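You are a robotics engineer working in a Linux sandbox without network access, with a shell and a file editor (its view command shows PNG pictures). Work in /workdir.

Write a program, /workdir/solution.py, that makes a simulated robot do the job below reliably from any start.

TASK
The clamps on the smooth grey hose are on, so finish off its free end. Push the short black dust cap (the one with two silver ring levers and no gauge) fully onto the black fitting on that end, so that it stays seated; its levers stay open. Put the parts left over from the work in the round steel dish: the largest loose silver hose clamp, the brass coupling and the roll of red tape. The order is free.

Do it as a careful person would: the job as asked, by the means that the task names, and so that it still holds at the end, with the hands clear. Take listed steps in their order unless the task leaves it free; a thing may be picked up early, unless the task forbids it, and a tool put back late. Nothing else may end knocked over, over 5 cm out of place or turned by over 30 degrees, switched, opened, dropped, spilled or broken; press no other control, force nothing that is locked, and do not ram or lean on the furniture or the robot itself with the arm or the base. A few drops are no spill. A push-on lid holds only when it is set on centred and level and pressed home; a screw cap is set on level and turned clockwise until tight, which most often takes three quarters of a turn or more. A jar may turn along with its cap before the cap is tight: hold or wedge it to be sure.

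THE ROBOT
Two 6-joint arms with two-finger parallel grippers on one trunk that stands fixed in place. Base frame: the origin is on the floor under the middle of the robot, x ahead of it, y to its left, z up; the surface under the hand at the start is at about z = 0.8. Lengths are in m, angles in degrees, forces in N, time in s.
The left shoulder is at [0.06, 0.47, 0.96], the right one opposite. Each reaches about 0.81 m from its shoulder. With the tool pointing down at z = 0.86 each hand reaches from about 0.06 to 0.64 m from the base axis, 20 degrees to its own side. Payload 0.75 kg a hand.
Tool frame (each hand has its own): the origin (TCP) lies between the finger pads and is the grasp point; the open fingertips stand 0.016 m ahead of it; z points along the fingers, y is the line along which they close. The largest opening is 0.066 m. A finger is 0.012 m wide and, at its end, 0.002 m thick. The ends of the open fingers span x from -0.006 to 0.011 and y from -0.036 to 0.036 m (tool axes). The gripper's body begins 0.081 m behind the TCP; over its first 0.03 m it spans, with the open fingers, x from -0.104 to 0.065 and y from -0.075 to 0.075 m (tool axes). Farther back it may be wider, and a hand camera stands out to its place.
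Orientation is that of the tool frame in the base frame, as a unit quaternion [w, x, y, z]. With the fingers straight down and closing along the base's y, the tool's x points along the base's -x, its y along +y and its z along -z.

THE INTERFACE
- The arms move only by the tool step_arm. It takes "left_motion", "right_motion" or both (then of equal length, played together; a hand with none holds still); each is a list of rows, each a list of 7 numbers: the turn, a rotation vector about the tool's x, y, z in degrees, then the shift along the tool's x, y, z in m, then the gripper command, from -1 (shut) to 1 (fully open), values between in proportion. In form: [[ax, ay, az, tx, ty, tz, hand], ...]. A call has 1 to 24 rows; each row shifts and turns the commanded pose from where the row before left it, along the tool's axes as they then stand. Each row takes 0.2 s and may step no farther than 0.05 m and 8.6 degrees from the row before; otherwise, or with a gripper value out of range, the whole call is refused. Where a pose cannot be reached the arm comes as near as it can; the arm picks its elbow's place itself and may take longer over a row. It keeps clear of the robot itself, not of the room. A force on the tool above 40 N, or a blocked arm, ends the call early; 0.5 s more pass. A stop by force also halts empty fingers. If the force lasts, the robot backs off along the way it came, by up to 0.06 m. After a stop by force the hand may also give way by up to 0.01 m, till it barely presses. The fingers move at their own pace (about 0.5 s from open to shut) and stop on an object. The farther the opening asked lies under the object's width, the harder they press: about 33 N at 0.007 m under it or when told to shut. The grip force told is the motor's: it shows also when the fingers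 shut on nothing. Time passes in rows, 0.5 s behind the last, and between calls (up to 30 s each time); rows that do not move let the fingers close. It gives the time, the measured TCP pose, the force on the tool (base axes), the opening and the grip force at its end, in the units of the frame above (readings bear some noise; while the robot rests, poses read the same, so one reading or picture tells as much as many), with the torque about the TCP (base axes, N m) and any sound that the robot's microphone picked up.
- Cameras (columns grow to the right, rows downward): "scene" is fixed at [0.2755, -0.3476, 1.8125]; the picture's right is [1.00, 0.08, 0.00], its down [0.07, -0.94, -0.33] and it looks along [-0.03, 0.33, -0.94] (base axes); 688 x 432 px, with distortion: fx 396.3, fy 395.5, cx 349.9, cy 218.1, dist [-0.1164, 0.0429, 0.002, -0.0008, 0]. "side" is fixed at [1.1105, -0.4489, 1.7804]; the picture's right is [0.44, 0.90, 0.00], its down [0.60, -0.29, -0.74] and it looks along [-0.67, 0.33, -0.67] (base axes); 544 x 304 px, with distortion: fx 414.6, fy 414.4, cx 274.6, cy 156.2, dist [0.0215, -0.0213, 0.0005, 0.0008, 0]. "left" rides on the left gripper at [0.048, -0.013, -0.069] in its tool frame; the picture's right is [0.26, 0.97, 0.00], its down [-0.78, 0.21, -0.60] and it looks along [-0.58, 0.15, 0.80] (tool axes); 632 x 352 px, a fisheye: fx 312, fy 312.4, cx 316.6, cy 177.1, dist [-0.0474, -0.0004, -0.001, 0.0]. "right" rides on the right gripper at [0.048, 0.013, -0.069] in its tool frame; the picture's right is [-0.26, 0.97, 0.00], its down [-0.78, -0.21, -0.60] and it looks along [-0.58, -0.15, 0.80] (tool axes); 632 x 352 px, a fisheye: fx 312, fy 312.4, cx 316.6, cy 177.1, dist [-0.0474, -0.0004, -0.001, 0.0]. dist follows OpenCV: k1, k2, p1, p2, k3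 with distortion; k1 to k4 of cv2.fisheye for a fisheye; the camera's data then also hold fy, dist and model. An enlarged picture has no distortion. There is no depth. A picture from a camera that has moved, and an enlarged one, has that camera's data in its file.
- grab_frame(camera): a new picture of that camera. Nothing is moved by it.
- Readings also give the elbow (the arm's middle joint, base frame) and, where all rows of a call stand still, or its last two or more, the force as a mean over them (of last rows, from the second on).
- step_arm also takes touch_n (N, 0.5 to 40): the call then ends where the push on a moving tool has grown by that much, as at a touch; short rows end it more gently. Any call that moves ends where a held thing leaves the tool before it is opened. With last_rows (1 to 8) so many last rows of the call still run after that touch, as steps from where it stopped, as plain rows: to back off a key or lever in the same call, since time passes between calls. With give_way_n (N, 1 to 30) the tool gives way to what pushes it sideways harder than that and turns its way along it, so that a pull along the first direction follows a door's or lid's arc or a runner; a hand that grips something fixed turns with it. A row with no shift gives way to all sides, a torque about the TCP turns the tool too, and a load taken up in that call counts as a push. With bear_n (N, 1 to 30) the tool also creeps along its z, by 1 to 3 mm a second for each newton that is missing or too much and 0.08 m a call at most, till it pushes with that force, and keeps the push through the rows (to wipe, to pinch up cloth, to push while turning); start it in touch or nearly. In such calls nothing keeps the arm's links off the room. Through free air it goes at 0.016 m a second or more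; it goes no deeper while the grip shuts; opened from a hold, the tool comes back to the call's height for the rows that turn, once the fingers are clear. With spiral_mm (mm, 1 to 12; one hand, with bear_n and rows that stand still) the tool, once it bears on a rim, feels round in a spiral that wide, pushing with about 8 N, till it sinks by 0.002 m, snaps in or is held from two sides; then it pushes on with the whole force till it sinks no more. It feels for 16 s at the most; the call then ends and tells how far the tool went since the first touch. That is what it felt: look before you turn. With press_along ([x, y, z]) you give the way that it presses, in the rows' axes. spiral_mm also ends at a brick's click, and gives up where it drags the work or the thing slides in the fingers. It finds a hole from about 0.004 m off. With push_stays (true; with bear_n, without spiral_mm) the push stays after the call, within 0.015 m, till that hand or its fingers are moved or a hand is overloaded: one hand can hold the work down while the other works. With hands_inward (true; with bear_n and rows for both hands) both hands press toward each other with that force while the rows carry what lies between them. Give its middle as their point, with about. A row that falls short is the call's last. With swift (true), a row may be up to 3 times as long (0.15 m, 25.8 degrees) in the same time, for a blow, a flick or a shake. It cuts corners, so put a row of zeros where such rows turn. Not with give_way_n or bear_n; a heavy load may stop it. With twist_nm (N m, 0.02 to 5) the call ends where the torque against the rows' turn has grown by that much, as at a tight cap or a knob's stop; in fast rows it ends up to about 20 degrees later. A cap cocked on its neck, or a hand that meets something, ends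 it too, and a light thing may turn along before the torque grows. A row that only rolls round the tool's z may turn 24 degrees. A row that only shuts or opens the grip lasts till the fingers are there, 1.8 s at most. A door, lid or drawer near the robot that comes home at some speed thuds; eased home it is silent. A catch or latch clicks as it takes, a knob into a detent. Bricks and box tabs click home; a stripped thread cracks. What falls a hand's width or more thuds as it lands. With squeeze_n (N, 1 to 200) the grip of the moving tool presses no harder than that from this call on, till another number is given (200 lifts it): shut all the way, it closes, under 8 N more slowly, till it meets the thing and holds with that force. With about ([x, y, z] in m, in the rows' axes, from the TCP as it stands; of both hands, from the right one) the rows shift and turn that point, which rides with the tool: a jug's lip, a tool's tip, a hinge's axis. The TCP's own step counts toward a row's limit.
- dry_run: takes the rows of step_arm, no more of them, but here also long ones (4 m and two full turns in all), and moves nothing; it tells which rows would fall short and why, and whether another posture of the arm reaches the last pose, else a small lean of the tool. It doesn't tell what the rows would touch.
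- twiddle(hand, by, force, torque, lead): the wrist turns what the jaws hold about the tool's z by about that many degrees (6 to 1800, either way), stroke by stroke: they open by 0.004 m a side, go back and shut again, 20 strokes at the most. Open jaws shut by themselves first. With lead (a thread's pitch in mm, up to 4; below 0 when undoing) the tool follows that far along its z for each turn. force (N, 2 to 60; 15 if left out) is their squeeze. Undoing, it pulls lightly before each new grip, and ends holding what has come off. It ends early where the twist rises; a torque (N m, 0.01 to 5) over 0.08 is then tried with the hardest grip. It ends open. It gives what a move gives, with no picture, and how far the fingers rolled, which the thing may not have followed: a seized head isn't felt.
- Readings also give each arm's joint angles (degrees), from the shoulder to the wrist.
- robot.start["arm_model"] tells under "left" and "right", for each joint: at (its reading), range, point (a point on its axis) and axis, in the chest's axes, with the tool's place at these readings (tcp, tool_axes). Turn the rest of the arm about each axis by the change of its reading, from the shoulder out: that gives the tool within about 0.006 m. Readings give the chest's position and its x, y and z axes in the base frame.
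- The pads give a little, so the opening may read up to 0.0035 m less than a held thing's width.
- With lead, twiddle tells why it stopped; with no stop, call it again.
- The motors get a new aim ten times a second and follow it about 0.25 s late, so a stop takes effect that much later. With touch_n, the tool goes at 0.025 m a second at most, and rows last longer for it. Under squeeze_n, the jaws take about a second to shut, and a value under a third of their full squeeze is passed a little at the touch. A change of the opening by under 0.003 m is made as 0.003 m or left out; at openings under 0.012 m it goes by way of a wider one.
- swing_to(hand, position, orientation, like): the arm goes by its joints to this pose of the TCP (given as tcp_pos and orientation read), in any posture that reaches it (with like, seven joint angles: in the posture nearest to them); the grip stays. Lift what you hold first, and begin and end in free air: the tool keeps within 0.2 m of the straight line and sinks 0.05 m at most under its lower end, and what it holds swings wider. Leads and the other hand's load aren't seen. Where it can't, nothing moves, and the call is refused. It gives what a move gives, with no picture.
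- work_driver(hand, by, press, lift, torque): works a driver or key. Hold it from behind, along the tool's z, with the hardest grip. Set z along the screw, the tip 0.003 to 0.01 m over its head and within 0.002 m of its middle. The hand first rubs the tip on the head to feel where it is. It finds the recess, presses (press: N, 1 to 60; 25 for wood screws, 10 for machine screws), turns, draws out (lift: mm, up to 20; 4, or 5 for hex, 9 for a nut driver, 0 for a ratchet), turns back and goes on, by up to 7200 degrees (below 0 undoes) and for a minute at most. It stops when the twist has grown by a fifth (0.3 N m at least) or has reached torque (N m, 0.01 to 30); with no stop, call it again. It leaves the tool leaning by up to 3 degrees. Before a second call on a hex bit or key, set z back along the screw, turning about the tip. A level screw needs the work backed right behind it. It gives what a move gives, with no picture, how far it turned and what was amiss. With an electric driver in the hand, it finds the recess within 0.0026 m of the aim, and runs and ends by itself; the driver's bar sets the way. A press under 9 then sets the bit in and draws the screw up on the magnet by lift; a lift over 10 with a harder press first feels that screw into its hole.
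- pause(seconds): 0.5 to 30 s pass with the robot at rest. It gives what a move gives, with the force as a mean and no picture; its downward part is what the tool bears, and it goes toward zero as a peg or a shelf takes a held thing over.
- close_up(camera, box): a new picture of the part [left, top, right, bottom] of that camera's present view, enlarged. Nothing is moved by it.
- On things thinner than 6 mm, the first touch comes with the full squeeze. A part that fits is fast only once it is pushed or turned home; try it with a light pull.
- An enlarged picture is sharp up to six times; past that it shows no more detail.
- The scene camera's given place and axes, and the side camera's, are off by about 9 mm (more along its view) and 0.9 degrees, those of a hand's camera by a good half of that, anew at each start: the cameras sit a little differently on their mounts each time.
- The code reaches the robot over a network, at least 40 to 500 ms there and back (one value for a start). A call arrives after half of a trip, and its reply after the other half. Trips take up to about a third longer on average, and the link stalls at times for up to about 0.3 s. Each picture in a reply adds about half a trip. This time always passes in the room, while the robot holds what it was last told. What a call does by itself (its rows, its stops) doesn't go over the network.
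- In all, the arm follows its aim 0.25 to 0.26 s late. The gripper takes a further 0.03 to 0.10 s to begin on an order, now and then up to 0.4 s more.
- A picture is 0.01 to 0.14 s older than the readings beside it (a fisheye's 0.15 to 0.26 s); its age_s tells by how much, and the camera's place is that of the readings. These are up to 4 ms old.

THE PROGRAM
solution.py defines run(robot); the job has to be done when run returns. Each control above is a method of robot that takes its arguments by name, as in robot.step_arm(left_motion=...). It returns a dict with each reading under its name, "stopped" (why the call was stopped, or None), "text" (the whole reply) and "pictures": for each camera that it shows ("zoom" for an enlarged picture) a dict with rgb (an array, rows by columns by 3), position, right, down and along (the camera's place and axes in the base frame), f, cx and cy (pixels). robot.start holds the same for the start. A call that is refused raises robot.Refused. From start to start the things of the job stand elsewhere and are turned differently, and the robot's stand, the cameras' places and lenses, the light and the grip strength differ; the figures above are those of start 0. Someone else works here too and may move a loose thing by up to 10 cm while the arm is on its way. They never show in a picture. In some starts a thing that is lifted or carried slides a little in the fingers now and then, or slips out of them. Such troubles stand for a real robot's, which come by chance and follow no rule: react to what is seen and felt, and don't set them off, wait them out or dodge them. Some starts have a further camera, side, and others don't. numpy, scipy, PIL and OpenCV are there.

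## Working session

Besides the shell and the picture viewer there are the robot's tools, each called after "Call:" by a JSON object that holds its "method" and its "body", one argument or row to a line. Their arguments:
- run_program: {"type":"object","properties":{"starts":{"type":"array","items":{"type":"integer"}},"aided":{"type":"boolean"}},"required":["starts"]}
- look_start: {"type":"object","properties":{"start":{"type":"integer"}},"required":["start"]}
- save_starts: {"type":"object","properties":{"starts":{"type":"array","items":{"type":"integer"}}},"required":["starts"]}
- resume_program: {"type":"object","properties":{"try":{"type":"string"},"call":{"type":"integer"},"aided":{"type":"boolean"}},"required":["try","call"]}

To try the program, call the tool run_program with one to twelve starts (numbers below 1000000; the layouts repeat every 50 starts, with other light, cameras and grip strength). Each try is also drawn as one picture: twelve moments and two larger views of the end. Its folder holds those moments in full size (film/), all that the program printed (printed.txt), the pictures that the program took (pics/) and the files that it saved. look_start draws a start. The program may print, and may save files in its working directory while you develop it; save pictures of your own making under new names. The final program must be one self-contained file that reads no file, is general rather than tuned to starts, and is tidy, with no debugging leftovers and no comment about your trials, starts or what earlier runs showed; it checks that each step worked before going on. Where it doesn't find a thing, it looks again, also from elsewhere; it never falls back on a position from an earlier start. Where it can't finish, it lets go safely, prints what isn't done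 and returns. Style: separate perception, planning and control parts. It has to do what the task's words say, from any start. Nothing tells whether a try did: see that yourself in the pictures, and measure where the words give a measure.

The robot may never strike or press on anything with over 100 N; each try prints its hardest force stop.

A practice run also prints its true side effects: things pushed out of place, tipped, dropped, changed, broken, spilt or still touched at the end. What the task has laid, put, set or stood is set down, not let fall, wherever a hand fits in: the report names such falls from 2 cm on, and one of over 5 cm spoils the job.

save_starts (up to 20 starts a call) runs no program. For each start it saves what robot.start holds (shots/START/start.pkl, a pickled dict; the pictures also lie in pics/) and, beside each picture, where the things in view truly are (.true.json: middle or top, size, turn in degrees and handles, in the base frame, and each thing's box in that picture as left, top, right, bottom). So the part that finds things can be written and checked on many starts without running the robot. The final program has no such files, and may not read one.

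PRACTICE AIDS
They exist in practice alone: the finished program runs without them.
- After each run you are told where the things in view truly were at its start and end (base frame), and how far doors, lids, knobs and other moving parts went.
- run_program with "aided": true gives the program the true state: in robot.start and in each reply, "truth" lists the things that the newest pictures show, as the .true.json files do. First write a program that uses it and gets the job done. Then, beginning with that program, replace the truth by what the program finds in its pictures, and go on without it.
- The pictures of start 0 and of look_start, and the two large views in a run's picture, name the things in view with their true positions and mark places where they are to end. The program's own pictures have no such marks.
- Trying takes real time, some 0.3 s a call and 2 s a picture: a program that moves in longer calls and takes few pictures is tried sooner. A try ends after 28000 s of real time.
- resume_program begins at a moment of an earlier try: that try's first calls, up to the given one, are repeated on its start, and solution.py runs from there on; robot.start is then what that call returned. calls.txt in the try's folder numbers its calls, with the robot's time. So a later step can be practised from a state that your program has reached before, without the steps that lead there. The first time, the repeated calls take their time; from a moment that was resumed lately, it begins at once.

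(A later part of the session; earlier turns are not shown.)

```bash
cd /workdir && ls && ls src exp tools runs && wc -l src/* exp/e6.py tools/* && cat exp/e6.py
```

```text
__pycache__
exp
pics
runs
shots
solution.py
src
start0
tools
v
exp:
cap.pkl
e1.py
e2.py
e3.py
e4.py
e5.py
e6.py
fin.pkl
fin2.pkl
fit.pkl
models0.py
p.pkl

runs:
003_start0
004_start3
005_start3
006_start7
007_start7
008_start3
009_start20
009_start23
010_start7

src:
10_geometry.py
20_fit.py
30_models.py
50_control.py
55_sight.py

tools:
build.sh
bundle.py
dev.py
fits.py
kin.py
mont.py
trace.py
tstat.py
wrap.py
  147 src/10_geometry.py
  289 src/20_fit.py
   54 src/30_models.py
  142 src/50_control.py
   24 src/55_sight.py
   71 exp/e6.py
    6 tools/build.sh
   46 tools/bundle.py
   50 tools/dev.py
    8 tools/fits.py
   31 tools/kin.py
   13 tools/mont.py
    9 tools/trace.py
   15 tools/tstat.py
   46 tools/wrap.py
  951 total
def mm(*v): return np.array(v,float)*MM
def st(t,a): print(t,'[%d]'%(len(RB.log)-1),a.name[0],'p',np.round(a.pose.p,3),'off',np.round((a.aim.p-a.pose.p)*1000),'F',np.round(a.force),'w %.1f'%(a.width*1000),np.round(a.joints[[0,1,3,4,5,6]]),'wrist %.3f'%np.linalg.norm(a.pose((0,0,-0.2))-a.shoulder))
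def run(robot):
    global RB; RB=robot
    rig=Rig(robot); L,R=rig.left,rig.right
    T={t['name']:t for t in robot.start['truth']}
    c=np.array(T['dust cap']['centre']); F=c+[0.109,-0.261,-0.001]
    calibrate(rig,L); calibrate(rig,R)
    rig.move(L,hand_pose([0.30,0.22,1.05],120))
    cap=frame(c+[-0.024,0,0],heading(180))
    def grasp(cap): return cap@hand_pose(mm(-30.5,0,6),0,18,0)
    rig.set_grip(R,0.058)
    rig.move(R,grasp(cap)@Pose([0,0,-0.12]),grasp(cap)@Pose([0,0,-0.06]))
    for h,sp in ((0.03,(10,10,8,4,4,6)),(0.01,(3,3,3,2,2,2)),(0.0,(3,3,3,2,2,2))):
        cap,s=look(rig,R,CAP,cap,sp); rig.lead(R,grasp(cap)@Pose([0,0,-h]),0.002)
    rig.set_grip(R,0); st('shut',R)
    held=R.pose.inv()@cap
    rig.move(R,R.pose.shifted([0,0,0.13]),pace=0.02)
    meet=frame([0.38,-0.10,0.945],heading(-62)-[0,0,0.15])
    rig.move(R,meet@held.inv()); st('meet',R)
    cap,s=look(rig,R,CAP,R.pose@held,(3,3,3,4,4,4)); held=R.pose.inv()@cap
    def end_on(cap,back):
        x=cap.R[:,0]; return frame(cap(mm(-32-back,0,0)),np.cross(UP,x),x)
    G=end_on(cap,90)
    az=bearing(G.p-L.shoulder); r=heading(az)
    up=hand_pose(L.shoulder+0.40*r+[0,0,0.04],az+90)
    flat=Pose(L.shoulder+0.53*r+[0,0,0.02],turn(np.cross(r,UP),82)@up.R)
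    rig.move(L,up,flat); st('flat',L); rig.move(L,G); st('standoff',L)
    both=CAP+fingers_model(R.width,held.inv())
    for back,sp in ((45,(10,10,10,5,5,5)),(15,(4,4,4,3,3,3)),(0,(3,3,3,2,2,2))):
        cap,s=look(rig,L,both,cap,sp); rig.lead(L,end_on(cap,back),0.002)
    rig.set_grip(L,0); st('shut',L); held=L.pose.inv()@cap
    rig.set_grip(R,0.058); rig.move(R,R.pose@Pose([0,0,-0.10]),pace=0.015); st('away',R)
    cap,s=look(rig,L,CAP,L.pose@held,(2,2,2,3,3,3)); held=L.pose.inv()@cap
    rig.move(L,L.aim@Pose([0,0,-0.04]))
    plug=frame(F+0.033*heading(138)+[0,0,0.004],heading(138)+[0,0,0.09])
    def hold(plug): return plug@hand_pose(mm(-41.5,0,7.5),180,-10,-12)
    rig.set_grip(R,0.055)
    rig.move(R,hold(plug).shifted([-0.06,0.04,0.14]),hold(plug).shifted([-0.01,0.015,0.06])); st('over',R)
    for h,sp in ((0.03,(10,10,8,4,4,6)),(0.01,(3,3,3,2,2,2)),(0.0,(3,3,3,2,2,2))):
        plug,s=look(rig,R,FITTING,plug,sp); rig.lead(R,hold(plug)@Pose([0,0,-h]),0.002); st('plug',R)
    rig.set_grip(R,0); st('shut',R)
    def in_hand(grip,sp=(3,3,3,8,8,6),others=()):
        plug,s=look(rig,R,FITTING,R.pose@grip,sp,others); grip=R.pose.inv()@plug
        x=grip.R[:,0]; print('   rel pitch %.1f yaw %.1f'%(np.degrees(np.arctan2(-x[2],-x[0])),np.degrees(np.arcsin(x[1]))),np.round(grip.p*1000,1)); return grip
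    grip=in_hand(R.pose.inv()@plug)
    P=R.pose
    for d,side,pitch,roll in (([0,0.005,0.035],-42,3,-12),([-0.005,0.06,0.04],-52,15,-5),([-0.008,0.115,0.04],-62,28,0),([-0.008,0.115,0.04],-62,17,0)):
        G=hand_pose(P.p+d,side,pitch,roll); rig.lead(R,G,0.005); st('carry',R); grip=in_hand(grip)
    plug=R.pose@grip
    def facing(plug,gap): return frame(plug(mm(gap,0,0)),-plug.R[:,0])
    rig.move(L,facing(plug,70)@held.inv()); st('face',L); rig.lead(L,facing(plug,30)@held.inv(),0.003); st('face',L)
    rig.picture('right')
    both=CAP+fingers_model(L.width,held.inv())
    link=Pose(); sp=(10,10,10,5,5,5)
    for gap in (15,10,10,10):
        cap,s=look(rig,R,both,link@L.pose@held,sp,[(p,R.pose@grip) for p in FITTING]); link=cap@(L.pose@held).inv(); sp=(3,3,3,2,2,2)
        plug=R.pose@grip; rel=plug.inv()@cap; print('   gap',np.round(rel.p*1000,1),'axis',np.round(np.degrees(rel.R[1:,0]),1))
        want=cap.turned(turn_onto(cap.R[:,0],-plug.R[:,0])); want.p=plug(mm(gap,0,0))
        rig.lead(L,link.inv()@want@held.inv(),0.001,3); st('align',L)
    rig.picture('right'); rig.picture('left')
    for k in range(12):
        cap,s=look(rig,R,both,link@L.pose@held,sp,[(p,R.pose@grip) for p in FITTING]); link=cap@(L.pose@held).inv()
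        grip=in_hand(grip,(1,1,1,2,2,2),[(p,cap) for p in CAP])
        plug=R.pose@grip; rel=plug.inv()@cap; print('   gap',np.round(rel.p*1000,1),'axis',np.round(np.degrees(rel.R[1:,0]),1))
        if rel.p[0]>-0.003:
            want=cap.turned(turn_onto(cap.R[:,0],-plug.R[:,0])); want.p=plug([rel.p[0],0,0])
            rig.lead(L,link.inv()@want@held.inv(),0.001,2); st('align',L)
        ok=rig.move(R,R.aim.shifted(plug.R[:,0]*(0.005 if k<4 else 0.008)),pace=0.003); st('push',R); st('    ',L)
        if not ok: break
    rig.picture('right'); rig.picture('left')
```

```bash
cd /workdir && cat src/10_geometry.py src/20_fit.py src/30_models.py
```

```text
import cv2
import numpy as np
from scipy import ndimage
from scipy.optimize import least_squares
from scipy.spatial.transform import Rotation

# ---------------------------------------------------------------------------
# Geometry
# ---------------------------------------------------------------------------

UP = np.array([0.0, 0.0, 1.0])


def unit(v):
    v = np.asarray(v, float)
    return v / np.maximum(np.linalg.norm(v, axis=-1, keepdims=True), 1e-12)


def heading(degrees):
    """The level unit vector with this bearing."""
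    a = np.radians(degrees)
    return np.array([np.cos(a), np.sin(a), 0.0])


def bearing(v):
    return float(np.degrees(np.arctan2(v[1], v[0])))


def wrap(degrees, period=360.0):
    return (degrees + period / 2) % period - period / 2


def angle_between(a, b):
    return float(np.degrees(np.arccos(np.clip(unit(a) @ unit(b), -1, 1))))


def turn(axis, degrees):
    return Rotation.from_rotvec(unit(axis) * np.radians(degrees)).as_matrix()


def turn_onto(a, b):
    """The least rotation that takes direction a to direction b."""
    return turn(np.cross(a, b), angle_between(a, b))


class Pose:
    """A rigid motion; pose @ pose chains them and pose(points) applies one."""

    def __init__(self, p=(0, 0, 0), R=None):
        self.p = np.array(p, float)
        self.R = np.eye(3) if R is None else np.array(R, float)

    def __matmul__(self, other):
        return Pose(self.p + self.R @ other.p, self.R @ other.R)

    def __call__(self, points):
        return np.asarray(points, float) @ self.R.T + self.p

    @staticmethod
    def from_vector(v):
        return Pose(v[:3], Rotation.from_rotvec(v[3:6]).as_matrix())

    def vector(self):
        return np.r_[self.p, Rotation.from_matrix(self.R).as_rotvec()]

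    def inv(self):
        return Pose(-self.R.T @ self.p, self.R.T)

    def shifted(self, by):
        return Pose(self.p + by, self.R)

    def turned(self, R, about=None):
        about = self.p if about is None else about
        return Pose(about + R @ (self.p - about), R @ self.R)

    def gap_to(self, other):
        """Distance and angle in degrees to another pose."""
        angle = Rotation.from_matrix(self.R.T @ other.R).magnitude()
        return float(np.linalg.norm(other.p - self.p)), float(np.degrees(angle))

    def toward(self, other, share):
        rotvec = Rotation.from_matrix(self.R.T @ other.R).as_rotvec()
        return Pose(self.p + share * (other.p - self.p),
                    self.R @ Rotation.from_rotvec(share * rotvec).as_matrix())


def frame(p, x, z=UP):
    """The pose at p with this x axis and its z axis as near to z as can be."""
    x = unit(x)
    y = unit(np.cross(z, x))
    return Pose(p, np.column_stack([x, y, np.cross(x, y)]))


class View:
    """A picture with its lens and the camera's pose (x right, y down, z ahead)."""

    def __init__(self, picture):
        self.rgb = np.asarray(picture["rgb"])
        self.height, self.width = self.rgb.shape[:2]
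        axes = np.column_stack([picture["right"], picture["down"], picture["along"]])
        self.pose = Pose(picture["position"], Rotation.from_matrix(axes).as_matrix())
        self.f = np.array([picture["f"], picture.get("fy", picture["f"])], float)
        self.c = np.array([picture["cx"], picture["cy"]], float)
        self.model = picture.get("model") if picture.get("dist") is not None else None
        self.dist = np.array(picture["dist"], float) if self.model else None

    def project(self, points):
        """Pixels of points; those behind the camera come out far off the picture."""
        q = (np.asarray(points, float) - self.pose.p) @ self.pose.R
        ahead = q[..., 2:] > 1e-3
        xy = q[..., :2] / np.where(ahead, q[..., 2:], 1.0)
        r2 = np.sum(xy * xy, -1, keepdims=True)
        if self.model == "fisheye":
            r = np.sqrt(r2) + 1e-9
            t = np.arctan(r)
            xy = xy * t * np.polyval(np.r_[self.dist[3::-1], 1.0], t * t) / r
        elif self.model:
            k1, k2, p1, p2, k3 = self.dist
            x, y = xy[..., :1], xy[..., 1:]
            xy = xy * (1 + r2 * (k1 + r2 * (k2 + r2 * k3))) + np.concatenate(
                [2 * p1 * x * y + p2 * (r2 + 2 * x * x), p1 * (r2 + 2 * y * y) + 2 * p2 * x * y], -1)
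            ahead = ahead & (r2 < 2.0)
        return np.where(ahead, xy * self.f + self.c, -1e4)

    def rays(self, pixels):
        pixels = np.asarray(pixels, float)
        xy = ((pixels - self.c) / self.f).reshape(-1, 1, 2)
        if self.model == "fisheye":
            xy = cv2.fisheye.undistortPoints(xy, np.eye(3), self.dist[:4])
        elif self.model:
            xy = cv2.undistortPoints(xy, np.eye(3), self.dist)
        xy = xy.reshape(pixels.shape)
        return unit(np.concatenate([xy, np.ones_like(xy[..., :1])], -1)) @ self.pose.R.T

    def on_level(self, pixels, z):
        rays = self.rays(pixels)
        return self.pose.p + rays * (z - self.pose.p[2]) / rays[..., 2:]

    def shows(self, pixels, margin=2):
        u, v = pixels[..., 0], pixels[..., 1]
        return (u >= margin) & (v >= margin) & (u < self.width - 1 - margin) & (v < self.height - 1 - margin)


def sample(image, pixels):
    """Bilinear samples of an image at an array of pixels with two leading axes."""
    pixels = np.asarray(pixels, np.float32)
    return cv2.remap(image, pixels[..., 0], pixels[..., 1], cv2.INTER_LINEAR)


# ---------------------------------------------------------------------------
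# Perception: fitting solid models to the edges in a picture
# ---------------------------------------------------------------------------

MM = 0.001
EDGE_STEP = 0.7 * MM


def spaced(a, b):
    count = max(1, int(round(np.linalg.norm(b - a) / EDGE_STEP)))
    return a + (b - a) * ((np.arange(count) + 0.5) / count)[:, None]


class Lathe:
    """A turned solid about x. Its profile runs anticlockwise through (x, radius[, crease weight]), in mm."""

    CELL = 0.1 * MM
    MARCH = np.r_[0.5, 1, np.arange(2, 20, 1.5), np.arange(20, 70, 3)] * MM

    def __init__(self, profile, pose=Pose(), weight=1.0):
        self.pose, self.weight = pose, weight
        self.corners = np.array([p[:2] for p in profile], float) * MM
        self.creases = [p[2] if len(p) > 2 else 0.0 for p in profile]
        run = np.roll(self.corners, -1, 0) - self.corners
        self.normals = unit(np.column_stack([run[:, 1], -run[:, 0]]))
        self.low = np.array([self.corners[:, 0].min() - 2 * self.CELL, 0.0])
        cells = np.round((self.corners - self.low) / self.CELL).astype(np.int32)
        self.section = np.zeros(cells.max(0)[::-1] + 3, np.uint8)
        cv2.fillPoly(self.section, [cells], 1)
        self.section = cv2.erode(self.section, np.ones((3, 3), np.uint8)) > 0

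    def curves(self, eye):
        """Yields (name, points, tangents, weight) of outlines and creases as seen from the eye."""
        off_axis, toward = np.hypot(eye[1], eye[2]), np.arctan2(eye[2], eye[1])
        for i, (x, r) in enumerate(self.corners):
            before, after = self.normals[i - 1], self.normals[i]
            if r > 0:
                phi = np.linspace(0, 2 * np.pi, max(12, int(2 * np.pi * r / EDGE_STEP)), endpoint=False)
                look = np.array([np.full_like(phi, eye[0] - x), off_axis * np.cos(phi - toward) - r])
                front_a, front_b = before @ look > 0, after @ look > 0
                convex = before[0] * after[1] - before[1] * after[0] > 0
                weight = np.where(front_a & front_b, self.creases[i], (front_a != front_b) * convex)
                keep, c, s = weight > 0, np.cos(phi), np.sin(phi)
                yield ((i, 0), np.column_stack([np.full_like(phi, x), r * c, r * s])[keep],
                       np.column_stack([0 * c, -s, c])[keep], weight[keep])
            if after[1] > 0.05:
                cosine = (r - after[0] * (eye[0] - x) / after[1]) / max(off_axis, 1e-9)
                x2, r2 = self.corners[(i + 1) % len(self.corners)]
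                for side in (1, -1) if abs(cosine) < 1 else ():
                    phi = toward + side * np.arccos(cosine)
                    a, b = (np.array([u, v * np.cos(phi), v * np.sin(phi)]) for u, v in ((x, r), (x2, r2)))
                    points = spaced(a, b)
                    yield (i, side), points, np.tile(unit(b - a), (len(points), 1)), np.ones(len(points))

    def hides(self, points, eye):
        steps = points[:, None] + unit(eye - points)[:, None] * self.MARCH[:, None]
        column = np.round((steps[..., 0] - self.low[0]) / self.CELL).astype(int)
        row = np.round(np.hypot(steps[..., 1], steps[..., 2]) / self.CELL).astype(int)
        rows, columns = self.section.shape
        return self.section[np.minimum(row, rows - 1), np.clip(column, 0, columns - 1)].any(1)


class Prism:
    """A convex solid between two like polygons (mm); without ends, the edges of the first give no outline."""

    def __init__(self, first, second, pose=Pose(), weight=1.0, crease=0.0, ends=True):
        self.pose, self.weight, self.crease = pose, weight, crease
        n = len(first)
        self.corners = np.array([*first, *second], float) * MM
        faces = [[i, (i + 1) % n, (i + 1) % n + n, i + n] for i in range(n)] + [range(n), range(n, 2 * n)]
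        self.middles = np.array([self.corners[list(face)].mean(0) for face in faces])
        normals = np.array([np.linalg.svd(self.corners[list(face)] - middle)[2][2]
                            for face, middle in zip(faces, self.middles)])
        self.normals = normals * np.sign(np.sum(normals * (self.middles - self.corners.mean(0)), 1))[:, None]
        self.edges = [(i, i + n, (i - 1) % n, i) for i in range(n)]
        self.edges += [(i + n, (i + 1) % n + n, i, n + 1) for i in range(n)]
        self.edges += [(i, (i + 1) % n, i, n) for i in range(n) if ends]

    def curves(self, eye):
        front = np.sum(self.normals * (eye - self.middles), 1) > 0
        for i, (a, b, face_a, face_b) in enumerate(self.edges):
            weight = self.crease if front[face_a] and front[face_b] else float(front[face_a] != front[face_b])
            if weight:
                points = spaced(self.corners[a], self.corners[b])
                tangents = np.tile(unit(self.corners[b] - self.corners[a]), (len(points), 1))
                yield (i, 0), points, tangents, np.full(len(points), weight)

    def hides(self, points, eye, margin=-0.15 * MM):
        limits = np.sum(self.normals * self.middles, 1) + margin
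        height, rate = points @ self.normals.T - limits, (eye - points) @ self.normals.T
        crossing = -height / np.where(np.abs(rate) < 1e-12, 1e-12, rate)
        enter = np.where(rate < 0, crossing, 0.0).max(1)
        leave = np.where(rate >= 0, crossing, 1.0).min(1)
        return np.maximum(enter, 0.0) < leave


class Marks:
    """Straight edges (mm) that hide nothing."""

    def __init__(self, lines, pose=Pose(), weight=1.0):
        self.pose, self.weight = pose, weight
        self.lines = np.array(lines, float) * MM

    def curves(self, eye):
        for i, (a, b) in enumerate(self.lines):
            points = spaced(a, b)
            yield (i, 0), points, np.tile(unit(b - a), (len(points), 1)), np.ones(len(points))

    def hides(self, points, eye):
        return np.zeros(len(points), bool)


def block(low, high, pose=Pose(), **options):
    corners = [(low[0], low[1]), (high[0], low[1]), (high[0], high[1]), (low[0], high[1])]
    return Prism([(*c, low[2]) for c in corners], [(*c, high[2]) for c in corners], pose, **options)


def disc(x0, x1, radius, pose=Pose(), crease=0.0, weight=1.0):
    return Lathe([(x1, 0), (x1, radius, crease), (x0, radius, crease), (x0, 0)], pose, weight)


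def upright_at(x, y, z=0.0):
    """The pose that stands a lathe's axis along z, at a place given in mm."""
    return frame(np.array([x, y, z]) * MM, UP, (1, 0, 0))


class Outline:
    """The edge points of a model at a pose that a view should show, in the model's frame."""

    def __init__(self, parts, pose, view, others=()):
        eye = pose.inv()(view.pose.p)
        self.names, chunks = [], []
        for k, part in enumerate(parts):
            for name, points, tangents, weight in part.curves(part.pose.inv()(eye)) if part.weight else ():
                chunks.append(np.column_stack([part.pose(points), tangents @ part.pose.R.T, weight * part.weight,
                                               np.full(len(points), len(self.names))]))
                self.names.append((k, *name))
        table = np.concatenate(chunks)
        table = table[view.shows(view.project(pose(table[:, :3])), 4)]
        for part, where in [(part, pose) for part in parts] + list(others):
            inward = (where @ part.pose).inv()
            table = table[~part.hides((inward @ pose)(table[:, :3]), inward(view.pose.p))]
        self.points, self.tangents = table[:, :3], table[:, 3:6]
        self.weights, self.curve = table[:, 6], table[:, 7].astype(int)

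    def in_picture(self, pose, view):
        """The pixels of the points, and the unit normals of the edges there."""
        pixels = view.project(pose(self.points))
        along = unit(view.project(pose(self.points + 0.1 * MM * self.tangents)) - pixels)
        return pixels, np.column_stack([-along[:, 1], along[:, 0]])


class EdgeImage:
    """Gradients of a view at several scales, in units of the picture's usual contrast."""

    def __init__(self, view, plane=None):
        self.view = view
        self.plane = np.sqrt(view.rgb.astype(np.float32).mean(2) + 4) if plane is None else plane
        self.cache = {}

    def gradient(self, sigma):
        sigma = 2 ** (round(2 * np.log2(max(sigma, 1.0))) / 2)
        if sigma not in self.cache:
            smooth = cv2.GaussianBlur(self.plane, (0, 0), sigma)
            g = np.dstack([cv2.Sobel(smooth, cv2.CV_32F, 1, 0), cv2.Sobel(smooth, cv2.CV_32F, 0, 1)])
            self.cache[sigma] = g / max(float(np.median(np.linalg.norm(g, axis=2))), 1e-6)
        return self.cache[sigma]

    def direction_field(self, sigma, blur):
        """Thinned edges as doubled-angle vectors, spread by the blur."""
        g = self.gradient(sigma)
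        size = np.linalg.norm(g, axis=2) + 1e-6
        grid = np.dstack(np.meshgrid(np.arange(size.shape[1]), np.arange(size.shape[0])))
        step = g / size[..., None]
        crest = (size >= sample(size, grid + step)) & (size > sample(size, grid - step))
        strength = crest * size ** 2 / (size ** 2 + 6.0)
        c, s = step[..., 0], step[..., 1]
        field = np.dstack([strength * (c * c - s * s), strength * 2 * c * s]).astype(np.float32)
        return cv2.GaussianBlur(field, (0, 0), blur) * np.float32(2.5 * blur)

    def match(self, outline, pose, reach):
        """For each outline point: its pixel and normal, the pixels to the likeliest edge, and that edge's worth."""
        pixels, normals = outline.in_picture(pose, self.view)
        scale = self.scale(pose(outline.points.mean(0)))
        span = max(reach * scale, 2.0)
        offsets = np.linspace(-span, span, 2 * int(min(np.ceil(span * 1.5), 24)) + 1)
        g = sample(self.gradient(max(0.1 * MM * scale, span / 14)),
                   pixels[:, None] + offsets[:, None] * normals[:, None])
        across = np.einsum("nkc,nc->nk", g, normals)
        aslant = np.abs(g[..., 0] * normals[:, 1:] - g[..., 1] * normals[:, :1])
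        total, count = np.stack([across, aslant]), np.ones((len(pixels), 1))
        pooled = total.copy()
        for k in (1, 2):
            near = ((outline.curve[k:] == outline.curve[:-k])
                    & (np.linalg.norm(outline.points[k:] - outline.points[:-k], axis=1) < 3 * EDGE_STEP))[:, None]
            pooled[:, k:] += total[:, :-k] * near
            pooled[:, :-k] += total[:, k:] * near
            count[k:] += near
            count[:-k] += near
        across, aslant = np.abs(pooled[0]) / count, pooled[1] / count
        worth = np.maximum(across - aslant, 0) / (across + 1.5)
        worth[:, 1:-1] *= (across[:, 1:-1] >= across[:, :-2]) & (across[:, 1:-1] > across[:, 2:])
        best = 1 + np.argmax((worth * np.exp(-(offsets / span) ** 2))[:, 1:-1], 1)
        rows = np.arange(len(best))
        a, b, c = (across[rows, best + k] for k in (-1, 0, 1))
        fraction = np.clip(0.5 * (a - c) / np.minimum(a - 2 * b + c, -1e-6), -0.5, 0.5)
        return pixels, normals, offsets[best] + fraction * (offsets[1] - offsets[0]), worth[rows, best]

    def scale(self, point):
        """Pixels per metre at a point."""
        return self.view.f[0] / np.linalg.norm(point - self.view.pose.p)


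class Fitter:
    """Finds the pose of a model in a picture, near a guess with the given spreads (mm, degrees; model axes)."""

    def __init__(self, parts, image, guess, spreads, others=()):
        self.parts, self.image, self.guess, self.others = parts, image, guess, others
        self.spreads = np.r_[np.array(spreads[:3]) * MM, np.radians(spreads[3:])]

    def outline(self, pose):
        return Outline(self.parts, pose, self.image.view, self.others)

    def stray(self, pose):
        return (self.guess.inv() @ pose).vector() / self.spreads

    def refine(self, pose, reaches):
        """Pulls the pose onto edges within shrinking reaches (mm); gives it with the share of edges met."""
        view, score = self.image.view, 0.0
        for reach in reaches:
            outline = self.outline(pose)
            if len(outline.points) < 20:
                return pose, 0.0
            scale = self.image.scale(pose(outline.points.mean(0)))
            for _ in range(3):
                pixels, normals, offsets, worth = self.image.match(outline, pose, reach * MM)
                nudged = [pose @ Pose.from_vector(1e-5 * axis) for axis in np.eye(6)]
                rates = np.column_stack([np.sum((view.project(p(outline.points)) - pixels) * normals, 1)
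                                         for p in nudged]) / 1e-5
                noise, step = max(0.3 * reach * MM * scale, 0.6), np.zeros(6)
                for _ in range(4):
                    weights = worth * outline.weights / (1 + ((offsets - rates @ step) / noise) ** 2) ** 2
                    weighted = rates.T * weights / (4 * noise ** 2)
                    step = np.linalg.solve(weighted @ rates + np.diag(self.spreads ** -2.0),
                                           weighted @ offsets - self.stray(pose) / self.spreads)
                pose = pose @ Pose.from_vector(step)
            met = worth * np.exp(-((offsets - rates @ step) / max(0.25 * MM * scale, 1.0)) ** 2)
            score = float(met @ outline.weights / outline.weights.sum())
        return pose, score

    def rough(self, count, blur):
        """The likeliest poses of a sweep over the spreads, judged by blurred edges (mm)."""
        view, rng = self.image.view, np.random.default_rng(0)
        outline = self.outline(self.guess)
        if len(outline.points) < 20:
            return []
        middle = self.guess(outline.points.mean(0))
        scale, sight = self.image.scale(middle), unit(middle - view.pose.p)
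        field = self.image.direction_field(0.25 * blur * MM * scale, max(blur * MM * scale, 1.0))
        reach = 2.5 * self.spreads[:3].max() * scale
        steps = np.linspace(-reach, reach, 2 * int(min(reach / (blur * MM * scale), 20) + 1) + 1)
        shifts = np.stack(np.meshgrid(steps, steps), -1).reshape(-1, 2)
        across = view.rays(view.project(middle) + shifts) * np.linalg.norm(middle - view.pose.p)
        moves = view.pose.p + across - middle
        penalty = 0.004 * np.sum((moves @ self.guess.R / self.spreads[:3]) ** 2, 1)
        depth_spread = np.linalg.norm(sight @ self.guess.R * self.spreads[:3])
        few = slice(None, None, max(1, len(outline.points) // 220))
        found = []
        for trial in range(60):
            jitter = rng.normal(size=4) * (trial > 0)
            pose = (self.guess @ Pose.from_vector(np.r_[0, 0, 0, jitter[1:] * self.spreads[3:]])).shifted(
                sight * jitter[0] * depth_spread)
            pixels, normals = (a[few] for a in outline.in_picture(pose, view))
            c, s = normals.T
            doubled = np.column_stack([c * c - s * s, 2 * c * s]) * outline.weights[few, None]
            scores = np.einsum("snc,nc->s", sample(field, shifts[:, None] + pixels), doubled)
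            scores = scores / outline.weights[few].sum() - penalty
            best = int(np.argmax(scores))
            found.append((scores[best], pose.shifted(moves[best])))
        return [pose for _, pose in sorted(found, key=lambda f: -f[0])[:count]]

    def solve(self, count=6, blur=1.0):
        """The best pose and its score."""
        starts = [self.guess] + self.rough(count, blur)
        results = [self.refine(pose, (2.5 * blur, 1.3 * blur, 0.7)) for pose in starts]
        pose, _ = max(results, key=lambda r: r[1] - 0.002 * np.sum(self.stray(r[0]) ** 2))
        return self.refine(pose, (0.7, 0.45))


# ---------------------------------------------------------------------------
# Perception: the shapes of the things (mm)
# ---------------------------------------------------------------------------

def cap_model():
    """Origin in the middle of the mouth, x out of it, the open levers along y."""
    parts = [Lathe([(0, 13.8, 0.6), (0, 17.9), (-0.2, 18.25, 0.5), (-0.5, 18.4), (-34.8, 18.4), (-36.9, 17.5, 0.5),
                    (-37.9, 15.3), (-37.9, 0), (-28, 0), (-28, 12.6), (-1.9, 12.6)]),
             block((-49, -1.2, -8.6), (-37.9, 1.2, 8.6), weight=0.7)]
    bar = [(-1.6, -3.6), (-1, -4.2), (1, -4.2), (1.6, -3.6), (1.6, 3.6), (1, 4.2), (-1, 4.2), (-1.6, 3.6)]
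    wire = [(0.65 * np.cos(a), 8.2 + 0.65 * np.sin(a)) for a in np.radians(np.arange(0, 360, 60))]
    for side in (Pose(), Pose(R=turn((1, 0, 0), 180))):
        parts += [block((-17.8, 17, 5.4), (-4.6, 25.7, 7.8), side, weight=0.7),
                  block((-17.8, 17, -7.8), (-4.6, 25.7, -5.4), side, weight=0.7),
                  disc(-8.9, 8.9, 1.0, side @ upright_at(-11.2, 21.1), crease=1.0, weight=2.0),
                  disc(-4.7, 4.7, 5.05, side @ upright_at(-14.5, 23.9), crease=0.3),
                  Prism([(0, *p) for p in bar], [(40.1, *p) for p in bar],
                        side @ frame(np.array([-7, 21.8, 0]) * MM, heading(50.1)), ends=False),
                  Lathe(wire, side @ upright_at(23.5, 45.8), weight=0.6)]
    return parts


def fitting_model():
    """Origin at the plug's tip, x out of it; with the two clamps and the hose's end."""
    parts = [Lathe([(0, 7.9, 0.7), (0, 10.5, 0.5), (-2.9, 11.7), (-8.2, 11.7, 0.7), (-10.1, 9.8), (-12, 8.8),
                    (-14, 8.8), (-15.9, 9.8), (-17.9, 11.7, 0.6), (-25.1, 11.7, 0.4), (-26.2, 13.9), (-28.8, 15),
                    (-29.9, 15), (-32.5, 13.9), (-33.7, 11.2), (-33.7, 10.9), (-66, 10.9), (-66, 0), (-20, 0),
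                    (-20, 7.9)]),
             Lathe([(-34.3, 10.9), (-34.3, 11.6, 1.0), (-45.2, 11.6, 1.0), (-45.2, 10.9)], weight=1.3),
             Lathe([(-49.2, 9), (-49.2, 13.2, 1.0), (-60, 13.2, 1.0), (-60, 9)], Pose(np.array([0, 1.6, -0.5]) * MM))]
    for roll, x, y in ((-14, -54.6, 18.9), (-105, -39.8, 16.7)):
        screw = Pose(R=turn((1, 0, 0), roll)) @ upright_at(x, y)
        parts += [disc(8, 13.4, 4.4, screw, crease=0.5, weight=0.7), disc(-6.5, 8, 4.3, screw, weight=0.5)]
    return parts


def fingers_model(opening, pose=Pose(), weight=1.0):
    """Both fingers, in the tool frame."""
    parts = []
    for s in (1, -1):
        at = pose @ Pose((0, s * opening / 2, 0))
        root = [(-23.4, s * 5.4, -42), (18.7, s * 5.4, -42), (18.7, s * 26.8, -42), (-23.4, s * 26.8, -42)]
        tip = [(-3.2, 0, 17), (6.8, 0, 17), (6.8, s * 2, 17), (-3.2, s * 2, 17)]
        window = [((0.8, s * 1.6, -1), (x, s * 5, -38)) for x in (-12, 8.3)]
        parts += [Prism(root, tip, at, weight, crease=0.3, ends=False), Marks(window, at, weight),
                  disc(5.4, 28, 12, at @ frame(np.array([20, 0, -59]) * MM, (0, s, 0)), weight=0),
                  block((-28, s * 5.6, -70), (20, s * 28, -42), at, weight=0)]
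    return parts


CAP = cap_model()
FITTING = fitting_model()
```

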